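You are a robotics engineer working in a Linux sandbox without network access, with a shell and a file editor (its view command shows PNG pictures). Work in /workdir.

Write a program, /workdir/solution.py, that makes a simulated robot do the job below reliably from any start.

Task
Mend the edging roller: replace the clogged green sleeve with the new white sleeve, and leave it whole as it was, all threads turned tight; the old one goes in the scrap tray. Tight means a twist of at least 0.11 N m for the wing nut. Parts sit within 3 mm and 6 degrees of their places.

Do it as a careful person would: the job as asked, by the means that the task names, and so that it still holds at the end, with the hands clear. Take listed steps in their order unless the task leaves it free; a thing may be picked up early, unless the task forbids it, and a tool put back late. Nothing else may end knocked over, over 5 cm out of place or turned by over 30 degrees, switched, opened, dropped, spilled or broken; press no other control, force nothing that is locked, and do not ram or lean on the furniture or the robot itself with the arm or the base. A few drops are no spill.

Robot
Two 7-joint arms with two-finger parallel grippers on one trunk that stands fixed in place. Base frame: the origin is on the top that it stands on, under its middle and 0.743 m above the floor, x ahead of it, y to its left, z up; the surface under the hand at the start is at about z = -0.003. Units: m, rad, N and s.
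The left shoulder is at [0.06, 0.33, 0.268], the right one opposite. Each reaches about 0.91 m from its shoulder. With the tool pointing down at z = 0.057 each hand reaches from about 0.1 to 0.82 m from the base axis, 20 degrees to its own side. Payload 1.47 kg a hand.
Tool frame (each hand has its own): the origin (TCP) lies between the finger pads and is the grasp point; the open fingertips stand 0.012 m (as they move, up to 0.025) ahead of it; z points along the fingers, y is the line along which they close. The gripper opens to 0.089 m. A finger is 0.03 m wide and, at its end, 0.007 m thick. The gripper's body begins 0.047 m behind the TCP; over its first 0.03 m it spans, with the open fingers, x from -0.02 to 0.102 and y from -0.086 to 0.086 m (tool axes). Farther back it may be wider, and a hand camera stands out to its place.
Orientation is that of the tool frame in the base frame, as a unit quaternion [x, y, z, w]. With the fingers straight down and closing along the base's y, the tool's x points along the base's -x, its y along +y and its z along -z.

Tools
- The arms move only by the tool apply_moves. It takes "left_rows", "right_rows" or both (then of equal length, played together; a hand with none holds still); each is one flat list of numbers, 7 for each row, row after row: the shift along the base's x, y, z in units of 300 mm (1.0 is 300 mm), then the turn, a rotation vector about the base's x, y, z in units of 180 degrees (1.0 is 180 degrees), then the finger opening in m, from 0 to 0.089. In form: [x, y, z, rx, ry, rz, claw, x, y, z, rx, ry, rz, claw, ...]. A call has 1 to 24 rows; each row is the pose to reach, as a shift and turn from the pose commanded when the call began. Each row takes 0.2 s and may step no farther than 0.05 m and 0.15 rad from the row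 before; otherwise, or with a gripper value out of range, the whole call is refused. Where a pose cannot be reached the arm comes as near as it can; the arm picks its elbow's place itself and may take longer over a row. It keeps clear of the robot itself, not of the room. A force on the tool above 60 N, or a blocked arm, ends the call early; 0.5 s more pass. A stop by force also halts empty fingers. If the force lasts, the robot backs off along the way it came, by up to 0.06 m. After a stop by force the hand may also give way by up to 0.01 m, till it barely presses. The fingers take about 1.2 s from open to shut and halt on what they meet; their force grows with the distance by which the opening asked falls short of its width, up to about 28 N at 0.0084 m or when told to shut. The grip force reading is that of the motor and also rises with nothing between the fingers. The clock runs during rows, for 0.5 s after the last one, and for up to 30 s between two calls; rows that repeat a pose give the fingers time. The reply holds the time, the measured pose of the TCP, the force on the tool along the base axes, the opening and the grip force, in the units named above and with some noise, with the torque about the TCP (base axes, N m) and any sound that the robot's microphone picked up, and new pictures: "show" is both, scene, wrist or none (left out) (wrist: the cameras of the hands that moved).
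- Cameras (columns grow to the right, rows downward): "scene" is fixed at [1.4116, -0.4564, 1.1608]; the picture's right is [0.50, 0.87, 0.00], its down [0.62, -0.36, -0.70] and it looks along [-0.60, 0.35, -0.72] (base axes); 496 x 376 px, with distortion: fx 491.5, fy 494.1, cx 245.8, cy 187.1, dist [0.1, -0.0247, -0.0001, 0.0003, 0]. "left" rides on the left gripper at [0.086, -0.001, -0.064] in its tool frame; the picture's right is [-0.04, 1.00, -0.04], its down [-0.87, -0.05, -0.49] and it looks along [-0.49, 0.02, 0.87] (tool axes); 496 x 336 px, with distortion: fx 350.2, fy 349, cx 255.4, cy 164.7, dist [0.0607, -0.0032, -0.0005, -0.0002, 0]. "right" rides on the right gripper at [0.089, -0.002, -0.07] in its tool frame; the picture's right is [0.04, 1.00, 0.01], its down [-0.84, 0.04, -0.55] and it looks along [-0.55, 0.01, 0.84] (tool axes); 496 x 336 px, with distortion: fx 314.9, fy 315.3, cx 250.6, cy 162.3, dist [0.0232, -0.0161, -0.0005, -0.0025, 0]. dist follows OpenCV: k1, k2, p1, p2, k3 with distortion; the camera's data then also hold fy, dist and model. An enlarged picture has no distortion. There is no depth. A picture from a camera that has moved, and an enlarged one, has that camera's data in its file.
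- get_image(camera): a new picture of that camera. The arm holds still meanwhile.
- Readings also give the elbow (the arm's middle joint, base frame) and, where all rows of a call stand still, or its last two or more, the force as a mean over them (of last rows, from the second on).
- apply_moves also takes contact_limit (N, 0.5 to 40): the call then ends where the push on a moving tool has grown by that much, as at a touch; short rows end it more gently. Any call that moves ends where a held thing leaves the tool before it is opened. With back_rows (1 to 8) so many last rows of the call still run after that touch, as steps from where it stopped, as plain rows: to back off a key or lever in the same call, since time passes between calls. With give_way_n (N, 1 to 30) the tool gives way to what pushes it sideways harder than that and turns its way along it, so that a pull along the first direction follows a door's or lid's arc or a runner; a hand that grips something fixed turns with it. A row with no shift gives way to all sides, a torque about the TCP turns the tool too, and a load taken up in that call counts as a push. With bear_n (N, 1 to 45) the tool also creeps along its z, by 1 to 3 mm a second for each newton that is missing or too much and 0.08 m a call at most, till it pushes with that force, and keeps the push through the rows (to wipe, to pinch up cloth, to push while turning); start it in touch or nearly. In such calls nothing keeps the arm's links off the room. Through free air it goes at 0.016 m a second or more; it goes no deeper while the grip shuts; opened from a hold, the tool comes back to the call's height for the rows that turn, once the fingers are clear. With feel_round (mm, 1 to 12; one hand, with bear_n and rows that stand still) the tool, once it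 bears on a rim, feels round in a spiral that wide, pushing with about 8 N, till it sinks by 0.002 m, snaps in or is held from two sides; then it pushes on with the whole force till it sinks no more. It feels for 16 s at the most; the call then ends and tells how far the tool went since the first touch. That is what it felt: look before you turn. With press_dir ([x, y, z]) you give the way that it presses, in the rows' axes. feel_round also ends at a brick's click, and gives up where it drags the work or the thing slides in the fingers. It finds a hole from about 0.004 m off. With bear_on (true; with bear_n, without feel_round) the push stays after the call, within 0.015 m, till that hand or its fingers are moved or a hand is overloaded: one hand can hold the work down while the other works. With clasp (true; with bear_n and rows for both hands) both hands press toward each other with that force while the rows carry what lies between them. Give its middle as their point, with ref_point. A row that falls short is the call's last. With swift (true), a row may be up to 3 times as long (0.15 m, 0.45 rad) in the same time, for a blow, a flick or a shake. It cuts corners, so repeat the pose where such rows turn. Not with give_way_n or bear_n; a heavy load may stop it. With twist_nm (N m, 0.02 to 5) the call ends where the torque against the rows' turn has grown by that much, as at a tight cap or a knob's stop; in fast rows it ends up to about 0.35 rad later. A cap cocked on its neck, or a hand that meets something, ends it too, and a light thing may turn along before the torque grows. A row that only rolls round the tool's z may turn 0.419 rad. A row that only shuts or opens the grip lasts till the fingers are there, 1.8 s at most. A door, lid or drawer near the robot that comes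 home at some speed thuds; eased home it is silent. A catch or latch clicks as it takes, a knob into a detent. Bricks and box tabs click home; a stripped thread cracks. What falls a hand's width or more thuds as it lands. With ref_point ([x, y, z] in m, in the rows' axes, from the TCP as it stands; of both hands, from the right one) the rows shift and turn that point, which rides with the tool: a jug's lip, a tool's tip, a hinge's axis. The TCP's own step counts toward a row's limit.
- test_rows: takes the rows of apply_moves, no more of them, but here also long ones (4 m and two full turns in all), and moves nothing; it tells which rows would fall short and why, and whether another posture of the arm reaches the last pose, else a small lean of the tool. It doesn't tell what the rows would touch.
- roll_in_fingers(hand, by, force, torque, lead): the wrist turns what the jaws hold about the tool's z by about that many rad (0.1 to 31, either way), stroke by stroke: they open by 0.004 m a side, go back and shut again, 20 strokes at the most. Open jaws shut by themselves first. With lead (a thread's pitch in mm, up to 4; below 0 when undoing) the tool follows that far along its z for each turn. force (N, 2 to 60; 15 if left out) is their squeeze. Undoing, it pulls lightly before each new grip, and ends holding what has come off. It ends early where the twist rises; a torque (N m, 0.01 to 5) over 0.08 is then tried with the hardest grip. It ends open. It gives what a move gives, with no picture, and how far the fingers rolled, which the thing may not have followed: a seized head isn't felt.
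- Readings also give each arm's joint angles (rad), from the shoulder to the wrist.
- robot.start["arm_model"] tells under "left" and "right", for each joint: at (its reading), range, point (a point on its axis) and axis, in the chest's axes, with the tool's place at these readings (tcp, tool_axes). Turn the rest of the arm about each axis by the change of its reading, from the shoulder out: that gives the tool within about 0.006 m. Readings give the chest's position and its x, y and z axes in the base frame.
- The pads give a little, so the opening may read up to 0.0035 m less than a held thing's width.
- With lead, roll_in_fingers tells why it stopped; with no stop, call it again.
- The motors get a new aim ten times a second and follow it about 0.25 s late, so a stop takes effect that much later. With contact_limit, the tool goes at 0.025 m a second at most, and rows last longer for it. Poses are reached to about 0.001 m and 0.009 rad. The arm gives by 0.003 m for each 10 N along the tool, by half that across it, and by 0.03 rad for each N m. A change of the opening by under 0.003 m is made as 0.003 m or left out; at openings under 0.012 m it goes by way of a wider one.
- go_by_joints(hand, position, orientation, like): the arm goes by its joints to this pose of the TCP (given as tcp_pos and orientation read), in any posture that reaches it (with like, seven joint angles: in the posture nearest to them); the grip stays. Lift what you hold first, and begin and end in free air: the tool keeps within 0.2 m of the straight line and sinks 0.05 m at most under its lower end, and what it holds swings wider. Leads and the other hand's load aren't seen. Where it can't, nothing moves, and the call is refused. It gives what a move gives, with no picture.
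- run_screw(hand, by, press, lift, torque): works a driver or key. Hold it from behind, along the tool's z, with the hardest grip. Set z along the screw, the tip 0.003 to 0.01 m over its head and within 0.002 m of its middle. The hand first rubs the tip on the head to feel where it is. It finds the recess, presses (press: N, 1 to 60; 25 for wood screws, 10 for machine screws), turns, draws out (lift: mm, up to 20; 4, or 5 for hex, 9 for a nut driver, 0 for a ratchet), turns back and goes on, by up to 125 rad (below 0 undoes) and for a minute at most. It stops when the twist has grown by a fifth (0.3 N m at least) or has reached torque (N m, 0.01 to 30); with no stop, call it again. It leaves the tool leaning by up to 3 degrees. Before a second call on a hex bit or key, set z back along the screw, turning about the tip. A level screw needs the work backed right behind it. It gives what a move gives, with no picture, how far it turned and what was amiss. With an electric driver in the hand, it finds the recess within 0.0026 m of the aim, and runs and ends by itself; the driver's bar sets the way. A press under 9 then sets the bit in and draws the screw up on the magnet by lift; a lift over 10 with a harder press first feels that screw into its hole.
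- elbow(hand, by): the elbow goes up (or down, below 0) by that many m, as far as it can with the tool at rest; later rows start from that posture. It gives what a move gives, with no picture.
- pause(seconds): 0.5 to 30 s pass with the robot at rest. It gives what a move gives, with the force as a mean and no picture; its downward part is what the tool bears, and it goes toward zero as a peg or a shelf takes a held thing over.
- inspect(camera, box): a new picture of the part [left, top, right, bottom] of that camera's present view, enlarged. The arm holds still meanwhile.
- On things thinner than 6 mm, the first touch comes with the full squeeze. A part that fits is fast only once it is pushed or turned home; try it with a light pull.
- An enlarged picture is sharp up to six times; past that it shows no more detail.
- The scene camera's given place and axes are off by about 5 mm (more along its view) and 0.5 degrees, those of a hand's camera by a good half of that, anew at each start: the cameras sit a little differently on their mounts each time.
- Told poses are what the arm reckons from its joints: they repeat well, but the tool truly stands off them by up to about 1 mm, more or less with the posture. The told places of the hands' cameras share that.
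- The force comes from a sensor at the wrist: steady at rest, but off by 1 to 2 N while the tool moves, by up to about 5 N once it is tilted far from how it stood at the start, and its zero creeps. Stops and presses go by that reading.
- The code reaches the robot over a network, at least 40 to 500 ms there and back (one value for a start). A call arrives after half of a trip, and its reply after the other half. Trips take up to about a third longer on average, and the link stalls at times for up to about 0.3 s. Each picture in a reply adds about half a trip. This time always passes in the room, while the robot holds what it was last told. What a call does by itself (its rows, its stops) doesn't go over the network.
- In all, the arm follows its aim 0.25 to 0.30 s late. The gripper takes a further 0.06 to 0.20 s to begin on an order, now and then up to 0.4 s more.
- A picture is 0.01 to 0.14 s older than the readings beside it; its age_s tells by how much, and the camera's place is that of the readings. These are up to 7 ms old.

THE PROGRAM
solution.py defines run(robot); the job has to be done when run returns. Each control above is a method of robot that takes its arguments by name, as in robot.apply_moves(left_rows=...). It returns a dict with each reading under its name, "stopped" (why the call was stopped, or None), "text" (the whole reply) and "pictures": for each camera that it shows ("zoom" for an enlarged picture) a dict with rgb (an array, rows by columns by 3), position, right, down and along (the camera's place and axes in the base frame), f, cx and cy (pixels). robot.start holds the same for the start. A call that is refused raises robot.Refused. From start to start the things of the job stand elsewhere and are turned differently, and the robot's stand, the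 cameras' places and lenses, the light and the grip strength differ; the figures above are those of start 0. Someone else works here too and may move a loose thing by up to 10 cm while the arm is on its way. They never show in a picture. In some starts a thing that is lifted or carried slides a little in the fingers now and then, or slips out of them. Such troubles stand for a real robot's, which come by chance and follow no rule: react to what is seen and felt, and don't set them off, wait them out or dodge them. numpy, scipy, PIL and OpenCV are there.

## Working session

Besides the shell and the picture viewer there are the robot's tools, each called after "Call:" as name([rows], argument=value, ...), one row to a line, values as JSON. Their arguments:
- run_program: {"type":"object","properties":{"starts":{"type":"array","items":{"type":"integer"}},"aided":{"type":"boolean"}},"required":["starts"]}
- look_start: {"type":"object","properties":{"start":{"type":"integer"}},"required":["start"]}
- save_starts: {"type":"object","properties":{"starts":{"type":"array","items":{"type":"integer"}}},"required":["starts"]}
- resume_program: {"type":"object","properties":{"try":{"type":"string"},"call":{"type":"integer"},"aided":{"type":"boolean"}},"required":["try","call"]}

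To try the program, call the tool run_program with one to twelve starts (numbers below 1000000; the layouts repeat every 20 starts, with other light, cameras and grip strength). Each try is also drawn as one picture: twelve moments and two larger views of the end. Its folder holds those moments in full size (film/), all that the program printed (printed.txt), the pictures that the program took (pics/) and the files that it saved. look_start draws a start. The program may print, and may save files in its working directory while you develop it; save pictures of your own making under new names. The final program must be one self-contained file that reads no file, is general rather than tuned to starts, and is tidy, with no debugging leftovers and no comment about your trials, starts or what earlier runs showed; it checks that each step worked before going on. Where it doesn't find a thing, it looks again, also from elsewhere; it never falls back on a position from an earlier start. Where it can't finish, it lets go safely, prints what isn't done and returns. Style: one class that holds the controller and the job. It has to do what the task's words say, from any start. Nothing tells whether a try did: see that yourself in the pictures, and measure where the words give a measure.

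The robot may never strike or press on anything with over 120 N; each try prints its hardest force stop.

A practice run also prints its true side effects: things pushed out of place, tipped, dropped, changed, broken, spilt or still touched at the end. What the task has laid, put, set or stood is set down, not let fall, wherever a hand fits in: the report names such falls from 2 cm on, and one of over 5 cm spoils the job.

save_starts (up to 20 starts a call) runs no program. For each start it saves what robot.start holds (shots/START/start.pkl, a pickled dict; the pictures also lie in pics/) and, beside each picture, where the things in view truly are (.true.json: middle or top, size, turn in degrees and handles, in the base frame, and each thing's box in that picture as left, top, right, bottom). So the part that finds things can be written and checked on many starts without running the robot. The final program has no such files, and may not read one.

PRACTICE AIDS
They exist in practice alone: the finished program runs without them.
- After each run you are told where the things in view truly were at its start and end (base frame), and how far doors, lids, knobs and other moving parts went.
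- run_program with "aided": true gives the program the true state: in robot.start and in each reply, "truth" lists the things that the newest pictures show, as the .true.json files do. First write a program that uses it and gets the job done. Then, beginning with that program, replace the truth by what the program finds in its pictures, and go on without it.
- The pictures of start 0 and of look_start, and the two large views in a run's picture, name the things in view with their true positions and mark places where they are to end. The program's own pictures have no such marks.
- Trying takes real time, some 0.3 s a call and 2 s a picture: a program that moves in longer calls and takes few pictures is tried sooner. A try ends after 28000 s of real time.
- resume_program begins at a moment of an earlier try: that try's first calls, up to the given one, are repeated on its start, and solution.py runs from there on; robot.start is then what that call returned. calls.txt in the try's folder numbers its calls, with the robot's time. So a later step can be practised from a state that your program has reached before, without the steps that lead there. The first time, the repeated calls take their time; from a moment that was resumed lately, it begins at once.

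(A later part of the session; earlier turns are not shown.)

Call:
run_program(starts=[220,221,232,233,234,235,236,237,238,239,229,226])

```text
start 220: the program ran to its end; ended at 761 s after 373 calls; force stops 0; side effects: none; picture: runs/034_start220/film.png
truly, at the start (base frame, m): new white sleeve middle [0.406, 0.105, 0.056], turned 150.0 degrees; yellow edge guard middle [0.438, -0.009, 0.166], turned -4.0 degrees; brass spacer middle [0.438, -0.009, 0.178], turned -4.0 degrees; wing nut middle [0.438, -0.009, 0.196], turned 153.0 degrees; clogged green sleeve middle [0.438, -0.009, 0.097], turned -4.0 degrees; roller scrap top [0.781, -0.034, 0.007], turned -4.0 degrees
truly, at the end (base frame, m): new white sleeve middle [0.439, -0.009, 0.097], turned 150.0 degrees; yellow edge guard middle [0.439, -0.009, 0.166], turned -54.0 degrees; brass spacer middle [0.439, -0.008, 0.177], turned 125.0 degrees; wing nut middle [0.438, -0.009, 0.194], turned 4.0 degrees; clogged green sleeve middle [0.77, -0.048, 0.06], turned -22.0 degrees; roller scrap top [0.781, -0.034, 0.007], turned -4.0 degrees

start 221: the program ran to its end; ended at 819 s after 410 calls; force stops 0; side effects: none; picture: runs/034_start221/film.png
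truly, at the start (base frame, m): new white sleeve middle [0.388, 0.121, 0.05], turned 138.0 degrees; grey inner hub middle [0.527, -0.012, 0.043], turned -5.0 degrees; black end plug middle [0.527, -0.012, 0.134], turned -5.0 degrees; yellow edge guard middle [0.527, -0.012, 0.152], turned -5.0 degrees; brass spacer middle [0.527, -0.012, 0.162], turned -5.0 degrees; wing nut middle [0.527, -0.012, 0.177], turned -5.0 degrees; clogged green sleeve middle [0.527, -0.012, 0.088], turned -5.0 degrees; roller scrap top [0.856, -0.041, 0.005], turned -5.0 degrees; repair board middle [0.558, -0.015, -0.002], turned -5.0 degrees
truly, at the end (base frame, m): new white sleeve middle [0.527, -0.013, 0.087], turned 131.0 degrees; grey inner hub middle [0.527, -0.014, 0.043], turned -11.0 degrees; black end plug middle [0.527, -0.013, 0.134], turned -119.0 degrees; yellow edge guard middle [0.527, -0.014, 0.151], turned -64.0 degrees; brass spacer middle [0.527, -0.014, 0.162], turned 115.0 degrees; wing nut middle [0.527, -0.014, 0.177], turned 96.0 degrees; clogged green sleeve middle [0.843, -0.063, 0.054], turned -20.0 degrees; roller scrap top [0.857, -0.041, 0.005], turned -5.0 degrees

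start 232: the program ran to its end; ended at 730 s after 374 calls; force stops 0; side effects: none; picture: runs/034_start232/film.png
truly, at the start (base frame, m): new white sleeve middle [0.401, 0.137, 0.044], turned 166.0 degrees; yellow edge guard middle [0.432, 0.03, 0.139], turned 3.0 degrees; brass spacer middle [0.432, 0.03, 0.149], turned 3.0 degrees; wing nut middle [0.432, 0.03, 0.164], turned 3.0 degrees; clogged green sleeve middle [0.432, 0.03, 0.079], turned 3.0 degrees; roller scrap top [0.757, 0.046, 0.001], turned 3.0 degrees; repair board middle [0.458, 0.032, -0.005], turned 3.0 degrees; clamped roller frame middle [0.525, 0.035, 0.081], turned 3.0 degrees
truly, at the end (base frame, m): new white sleeve middle [0.433, 0.029, 0.079], turned 163.0 degrees; grey inner hub middle [0.432, 0.029, 0.037], turned 7.0 degrees; yellow edge guard middle [0.433, 0.03, 0.139], turned -55.0 degrees; brass spacer middle [0.433, 0.029, 0.149], turned -30.0 degrees; wing nut middle [0.433, 0.03, 0.164], turned 116.0 degrees; clogged green sleeve middle [0.751, 0.028, 0.047], turned -11.0 degrees; roller scrap top [0.758, 0.046, 0.001], turned 3.0 degrees; repair board middle [0.458, 0.032, -0.005], turned 3.0 degrees; clamped roller frame middle [0.525, 0.034, 0.081], turned 3.0 degrees

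start 233: the program ran to its end; ended at 783 s after 390 calls; force stops 0; side effects: none; picture: runs/034_start233/film.png
truly, at the start (base frame, m): new white sleeve middle [0.333, 0.147, 0.052], turned 118.0 degrees; black end plug middle [0.418, 0.051, 0.142], turned 5.0 degrees; yellow edge guard middle [0.418, 0.051, 0.16], turned 5.0 degrees; brass spacer middle [0.418, 0.051, 0.171], turned 5.0 degrees; wing nut middle [0.418, 0.051, 0.188], turned 5.0 degrees; clogged green sleeve middle [0.418, 0.051, 0.092], turned 5.0 degrees; roller scrap top [0.75, 0.082, 0.004], turned 5.0 degrees; clamped roller frame middle [0.523, 0.061, 0.094], turned 5.0 degrees; repair board middle [0.458, 0.054, -0.004], turned 5.0 degrees
truly, at the end (base frame, m): new white sleeve middle [0.418, 0.051, 0.092], turned 117.0 degrees; black end plug middle [0.418, 0.051, 0.142], turned 102.0 degrees; yellow edge guard middle [0.418, 0.05, 0.16], turned -16.0 degrees; brass spacer middle [0.418, 0.05, 0.171], turned -30.0 degrees; wing nut middle [0.418, 0.051, 0.188], turned 47.0 degrees; clogged green sleeve middle [0.743, 0.062, 0.056], turned -10.0 degrees; roller scrap top [0.75, 0.081, 0.004], turned 5.0 degrees; repair board middle [0.457, 0.054, -0.004], turned 5.0 degrees; clamped roller frame middle [0.523, 0.06, 0.094], turned 5.0 degrees

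start 234: the program ran to its end; ended at 789 s after 390 calls; force stops 0; side effects: none; picture: runs/034_start234/film.png
truly, at the start (base frame, m): new white sleeve middle [0.447, 0.06, 0.043], turned -3.0 degrees; black end plug middle [0.485, -0.039, 0.124], turned -4.0 degrees; yellow edge guard middle [0.485, -0.039, 0.141], turned -4.0 degrees; brass spacer middle [0.485, -0.039, 0.151], turned -4.0 degrees; wing nut middle [0.485, -0.039, 0.165], turned -4.0 degrees; clogged green sleeve middle [0.485, -0.039, 0.079], turned -4.0 degrees; roller scrap top [0.811, -0.059, 0.0], turned -4.0 degrees; repair board middle [0.513, -0.041, -0.007], turned -4.0 degrees; clamped roller frame middle [0.58, -0.045, 0.081], turned -4.0 degrees
truly, at the end (base frame, m): new white sleeve middle [0.485, -0.041, 0.079], turned -2.0 degrees; black end plug middle [0.485, -0.041, 0.124], turned -89.0 degrees; yellow edge guard middle [0.484, -0.041, 0.14], turned -39.0 degrees; brass spacer middle [0.484, -0.041, 0.15], turned -45.0 degrees; wing nut middle [0.485, -0.041, 0.165], turned 81.0 degrees; clogged green sleeve middle [0.8, -0.075, 0.047], turned -19.0 degrees; roller scrap top [0.811, -0.059, 0.0], turned -4.0 degrees

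start 235: the program ran to its end; ended at 743 s after 388 calls; force stops 0; side effects: none; picture: runs/034_start235/film.png
truly, at the start (base frame, m): new white sleeve middle [0.291, 0.069, 0.045], turned 41.0 degrees; black end plug middle [0.426, 0.027, 0.127], turned 0.0 degrees; yellow edge guard middle [0.426, 0.027, 0.144], turned 0.0 degrees; brass spacer middle [0.426, 0.027, 0.154], turned 0.0 degrees; wing nut middle [0.426, 0.027, 0.17], turned 17.0 degrees; clogged green sleeve middle [0.426, 0.027, 0.082], turned 0.0 degrees; roller scrap top [0.761, 0.03, 0.001], turned 0.0 degrees; repair board middle [0.452, 0.027, -0.006], turned 0.0 degrees; clamped roller frame middle [0.522, 0.028, 0.084], turned 0.0 degrees
truly, at the end (base frame, m): new white sleeve middle [0.426, 0.028, 0.081], turned 41.0 degrees; yellow edge guard middle [0.426, 0.028, 0.144], turned -55.0 degrees; brass spacer middle [0.426, 0.027, 0.154], turned -43.0 degrees; wing nut middle [0.425, 0.028, 0.169], turned 158.0 degrees; clogged green sleeve middle [0.749, 0.013, 0.049], turned -17.0 degrees; roller scrap top [0.761, 0.03, 0.001], turned 0.0 degrees; repair board middle [0.453, 0.027, -0.006], turned 0.0 degrees

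start 236: the program ran to its end; ended at 753 s after 384 calls; force stops 0; side effects: none; picture: runs/034_start236/film.png
truly, at the start (base frame, m): new white sleeve middle [0.4, 0.146, 0.052], turned -83.0 degrees; yellow edge guard middle [0.466, 0.038, 0.147], turned 3.0 degrees; brass spacer middle [0.466, 0.038, 0.156], turned 3.0 degrees; wing nut middle [0.466, 0.038, 0.171], turned 3.0 degrees; clogged green sleeve middle [0.466, 0.038, 0.087], turned 3.0 degrees; roller scrap top [0.789, 0.054, 0.009], turned 3.0 degrees; repair board middle [0.492, 0.039, 0.002], turned 3.0 degrees; clamped roller frame middle [0.558, 0.042, 0.089], turned 3.0 degrees
truly, at the end (base frame, m): new white sleeve middle [0.466, 0.038, 0.087], turned -86.0 degrees; yellow edge guard middle [0.466, 0.038, 0.147], turned -42.0 degrees; brass spacer middle [0.466, 0.038, 0.156], turned -30.0 degrees; wing nut middle [0.466, 0.038, 0.171], turned 82.0 degrees; clogged green sleeve middle [0.785, 0.036, 0.055], turned -12.0 degrees; roller scrap top [0.789, 0.054, 0.009], turned 3.0 degrees; repair board middle [0.492, 0.039, 0.002], turned 3.0 degrees

start 237: the program ran to its end; ended at 791 s after 378 calls; force stops 0; side effects: none; picture: runs/034_start237/film.png
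truly, at the start (base frame, m): new white sleeve middle [0.406, 0.145, 0.056], turned -35.0 degrees; yellow edge guard middle [0.424, 0.044, 0.162], turned 3.0 degrees; brass spacer middle [0.424, 0.044, 0.173], turned 3.0 degrees; wing nut middle [0.424, 0.044, 0.189], turned 3.0 degrees; clogged green sleeve middle [0.424, 0.044, 0.095], turned 3.0 degrees; roller scrap top [0.751, 0.062, 0.009], turned 3.0 degrees; clamped roller frame middle [0.526, 0.05, 0.097], turned 3.0 degrees; repair board middle [0.461, 0.046, 0.002], turned 3.0 degrees
truly, at the end (base frame, m): new white sleeve middle [0.423, 0.044, 0.095], turned -35.0 degrees; yellow edge guard middle [0.423, 0.044, 0.162], turned -18.0 degrees; brass spacer middle [0.423, 0.044, 0.173], turned -33.0 degrees; wing nut middle [0.423, 0.044, 0.189], turned 130.0 degrees; clogged green sleeve middle [0.738, 0.038, 0.06], turned -13.0 degrees; roller scrap top [0.751, 0.062, 0.009], turned 3.0 degrees; repair board middle [0.46, 0.046, 0.002], turned 3.0 degrees; clamped roller frame middle [0.525, 0.049, 0.097], turned 3.0 degrees

start 238: the program ran to its end; ended at 787 s after 407 calls; force stops 0; side effects: none; picture: runs/034_start238/film.png
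truly, at the start (base frame, m): new white sleeve middle [0.359, 0.126, 0.045], turned 36.0 degrees; black end plug middle [0.432, 0.011, 0.125], turned -1.0 degrees; yellow edge guard middle [0.432, 0.011, 0.141], turned -1.0 degrees; brass spacer middle [0.432, 0.011, 0.151], turned -1.0 degrees; wing nut middle [0.432, 0.011, 0.166], turned -1.0 degrees; clogged green sleeve middle [0.432, 0.011, 0.08], turned -1.0 degrees; roller scrap top [0.758, 0.003, 0.001], turned -1.0 degrees; repair board middle [0.459, 0.01, -0.005], turned -1.0 degrees; clamped roller frame middle [0.526, 0.008, 0.082], turned -1.0 degrees
truly, at the end (base frame, m): new white sleeve middle [0.43, 0.012, 0.08], turned 36.0 degrees; black end plug middle [0.43, 0.012, 0.125], turned -93.0 degrees; yellow edge guard middle [0.43, 0.012, 0.141], turned -51.0 degrees; brass spacer middle [0.43, 0.012, 0.151], turned -45.0 degrees; wing nut middle [0.43, 0.012, 0.166], turned 128.0 degrees; clogged green sleeve middle [0.744, -0.013, 0.048], turned -19.0 degrees; roller scrap top [0.758, 0.002, 0.001], turned -1.0 degrees

start 239: the program ran to its end; ended at 877 s after 408 calls; force stops 0; side effects: none; picture: runs/034_start239/film.png
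truly, at the start (base frame, m): new white sleeve middle [0.238, 0.141, 0.057], turned 142.0 degrees; black end plug middle [0.411, 0.057, 0.146], turned 6.0 degrees; yellow edge guard middle [0.411, 0.057, 0.164], turned 6.0 degrees; brass spacer middle [0.411, 0.057, 0.175], turned 6.0 degrees; wing nut middle [0.411, 0.057, 0.192], turned -75.0 degrees; clogged green sleeve middle [0.411, 0.057, 0.096], turned 6.0 degrees; roller scrap top [0.747, 0.094, 0.009], turned 6.0 degrees; repair board middle [0.447, 0.061, 0.002], turned 6.0 degrees; clamped roller frame middle [0.514, 0.068, 0.098], turned 6.0 degrees
truly, at the end (base frame, m): new white sleeve middle [0.411, 0.057, 0.096], turned 142.0 degrees; black end plug middle [0.411, 0.057, 0.145], turned -32.0 degrees; yellow edge guard middle [0.411, 0.057, 0.163], turned -16.0 degrees; brass spacer middle [0.411, 0.057, 0.174], turned -40.0 degrees; wing nut middle [0.411, 0.057, 0.191], turned 135.0 degrees; clogged green sleeve middle [0.743, 0.073, 0.061], turned -10.0 degrees; roller scrap top [0.747, 0.094, 0.009], turned 6.0 degrees; repair board middle [0.447, 0.061, 0.002], turned 6.0 degrees; clamped roller frame middle [0.514, 0.068, 0.098], turned 6.0 degrees

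start 229: the program ran to its end; ended at 846 s after 393 calls; force stops 0; side effects: none; picture: runs/034_start229/film.png
truly, at the start (base frame, m): new white sleeve middle [0.441, 0.085, 0.055], turned -31.0 degrees; black end plug middle [0.508, -0.041, 0.143], turned -4.0 degrees; yellow edge guard middle [0.508, -0.041, 0.161], turned -4.0 degrees; brass spacer middle [0.508, -0.041, 0.171], turned -4.0 degrees; wing nut middle [0.508, -0.041, 0.188], turned -50.0 degrees; clogged green sleeve middle [0.508, -0.041, 0.094], turned -4.0 degrees; roller scrap top [0.842, -0.062, 0.008], turned -4.0 degrees; repair board middle [0.543, -0.043, 0.001], turned -4.0 degrees
truly, at the end (base frame, m): new white sleeve middle [0.509, -0.04, 0.094], turned -31.0 degrees; black end plug middle [0.509, -0.04, 0.143], turned 108.0 degrees; yellow edge guard middle [0.509, -0.04, 0.16], turned -52.0 degrees; brass spacer middle [0.509, -0.04, 0.171], turned -46.0 degrees; wing nut middle [0.508, -0.04, 0.188], turned 147.0 degrees; clogged green sleeve middle [0.835, -0.086, 0.059], turned -14.0 degrees; roller scrap top [0.843, -0.062, 0.008], turned -4.0 degrees

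start 226: the program ran to its end; ended at 787 s after 388 calls; force stops 0; side effects: none; picture: runs/034_start226/film.png
truly, at the start (base frame, m): new white sleeve middle [0.352, 0.025, 0.055], turned -31.0 degrees; black end plug middle [0.488, -0.016, 0.141], turned -2.0 degrees; yellow edge guard middle [0.488, -0.016, 0.159], turned -2.0 degrees; brass spacer middle [0.488, -0.016, 0.17], turned -2.0 degrees; wing nut middle [0.488, -0.016, 0.188], turned 51.0 degrees; clogged green sleeve middle [0.488, -0.016, 0.093], turned -2.0 degrees; roller scrap top [0.826, -0.025, 0.008], turned -2.0 degrees; repair board middle [0.521, -0.016, 0.001], turned -2.0 degrees
truly, at the end (base frame, m): new white sleeve middle [0.488, -0.015, 0.093], turned -31.0 degrees; black end plug middle [0.488, -0.015, 0.141], turned -71.0 degrees; yellow edge guard middle [0.488, -0.015, 0.159], turned -39.0 degrees; brass spacer middle [0.488, -0.015, 0.17], turned 142.0 degrees; wing nut middle [0.488, -0.015, 0.186], turned 61.0 degrees; clogged green sleeve middle [0.809, -0.041, 0.059], turned -16.0 degrees; roller scrap top [0.826, -0.025, 0.008], turned -2.0 degrees
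```

```bash
cd /workdir && wc -c runs/034_*/printed.txt | tail -13; ls runs/034_start220/film; cmp solution.py dev/final_b.py && cmp solution.py runs/034_start220/solution.py && echo same; python3 - <<'E'
from PIL import Image
import glob
for f in sorted(glob.glob('runs/034_start220/film/*'))[-3:]+['runs/034_start220/film.png']: print(f,Image.open(f).size)
E
```

```text
0 runs/034_start220/printed.txt
0 runs/034_start221/printed.txt
0 runs/034_start226/printed.txt
0 runs/034_start229/printed.txt
0 runs/034_start232/printed.txt
0 runs/034_start233/printed.txt
0 runs/034_start234/printed.txt
0 runs/034_start235/printed.txt
0 runs/034_start236/printed.txt
0 runs/034_start237/printed.txt
0 runs/034_start238/printed.txt
0 runs/034_start239/printed.txt
0 total
00_0s.png
01_36s.png
02_61s.png
03_98s.png
04_145s.png
05_179s.png
06_252s.png
07_315s.png
08_440s.png
09_608s.png
10_678s.png
11_761s.png
same
runs/034_start220/film/09_608s.png (640, 400)
runs/034_start220/film/10_678s.png (640, 400)
runs/034_start220/film/11_761s.png (640, 400)
runs/034_start220/film.png (1280, 1000)
```

View /workdir/runs/034_start221/film.png

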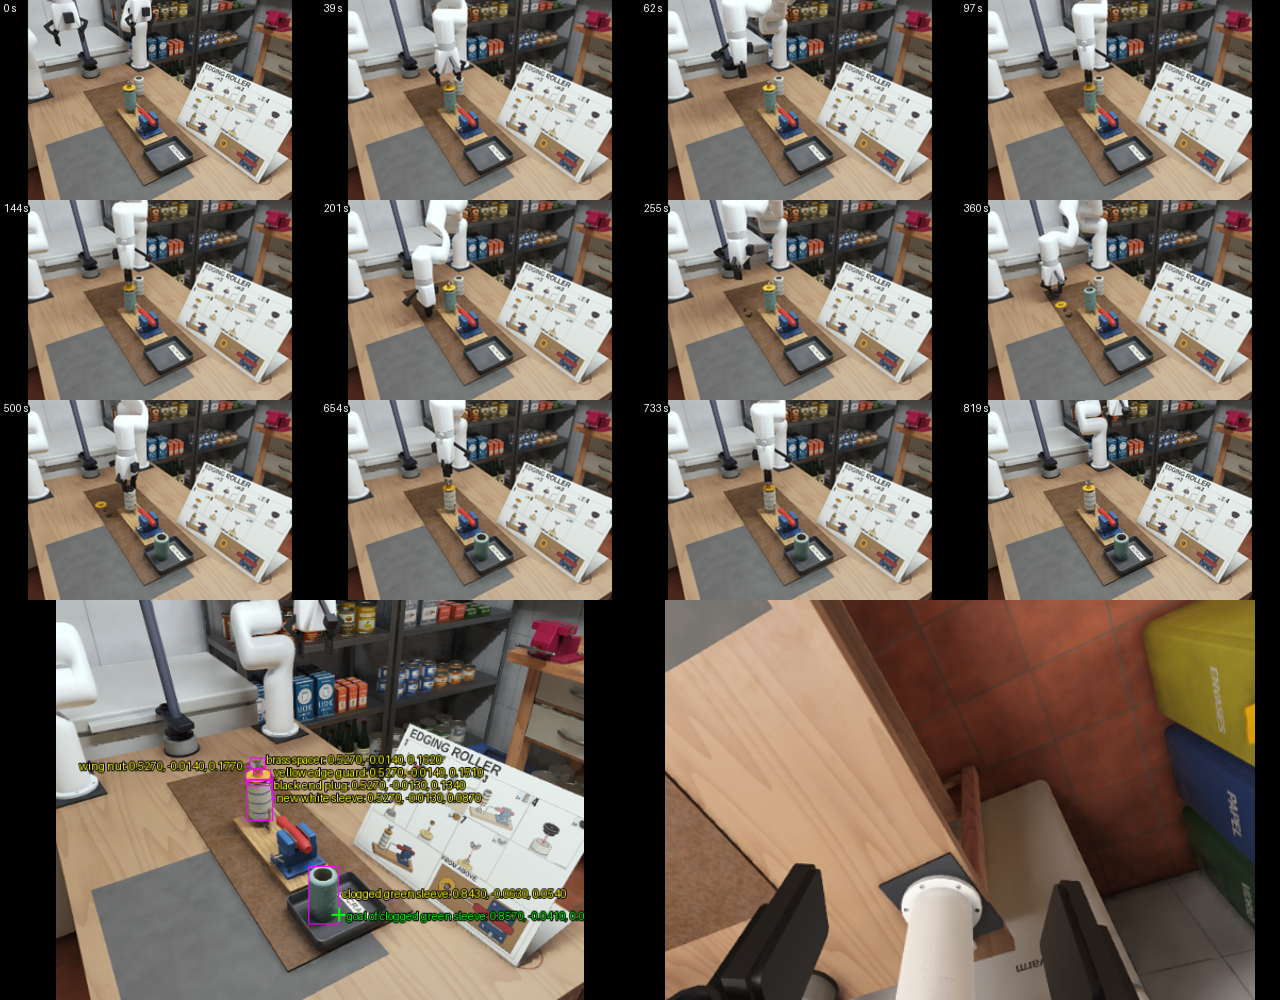

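```bash
cd /workdir && python3 - <<'E'
from PIL import Image, ImageDraw
import glob
ds=sorted(glob.glob('runs/034_start*')); M=Image.new('RGB',(4*380,3*330))
for i,d in enumerate(ds):
    im=Image.open(sorted(glob.glob(d+'/film/*'))[-1]).convert('RGB').crop((130,60,510,390)); ImageDraw.Draw(im).text((4,4),d[-3:],fill='yellow'); M.paste(im,(i%4*380,i//4*330))
M.save('tmp/end034.png')
E
```

```text
(no output)
```

View /workdir/tmp/end034.png

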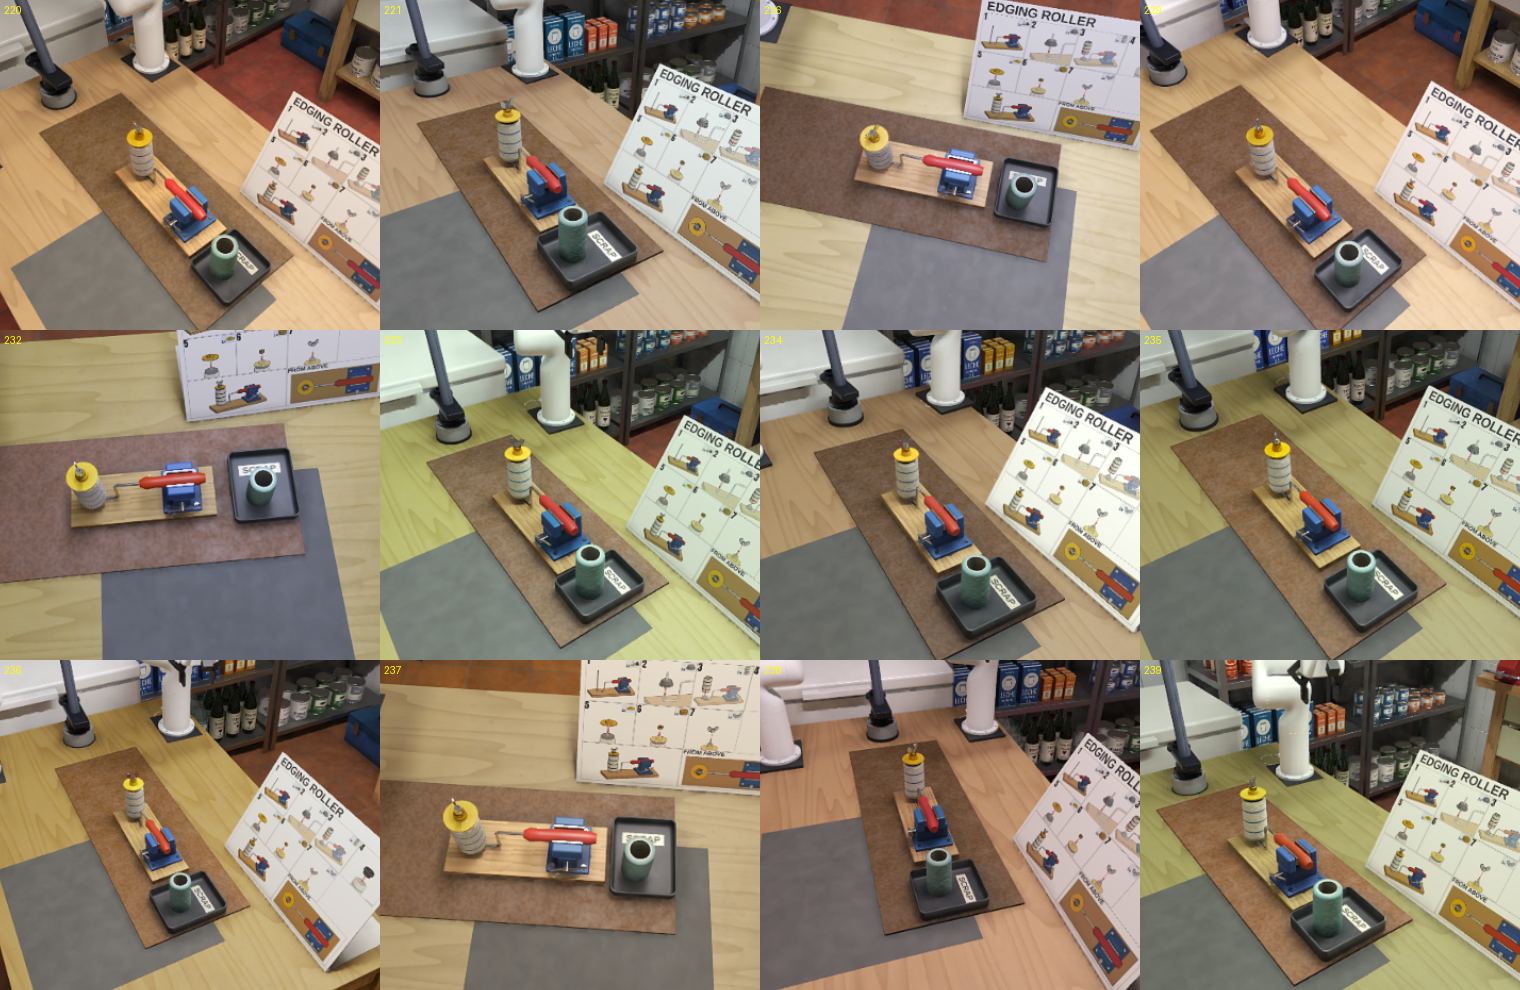

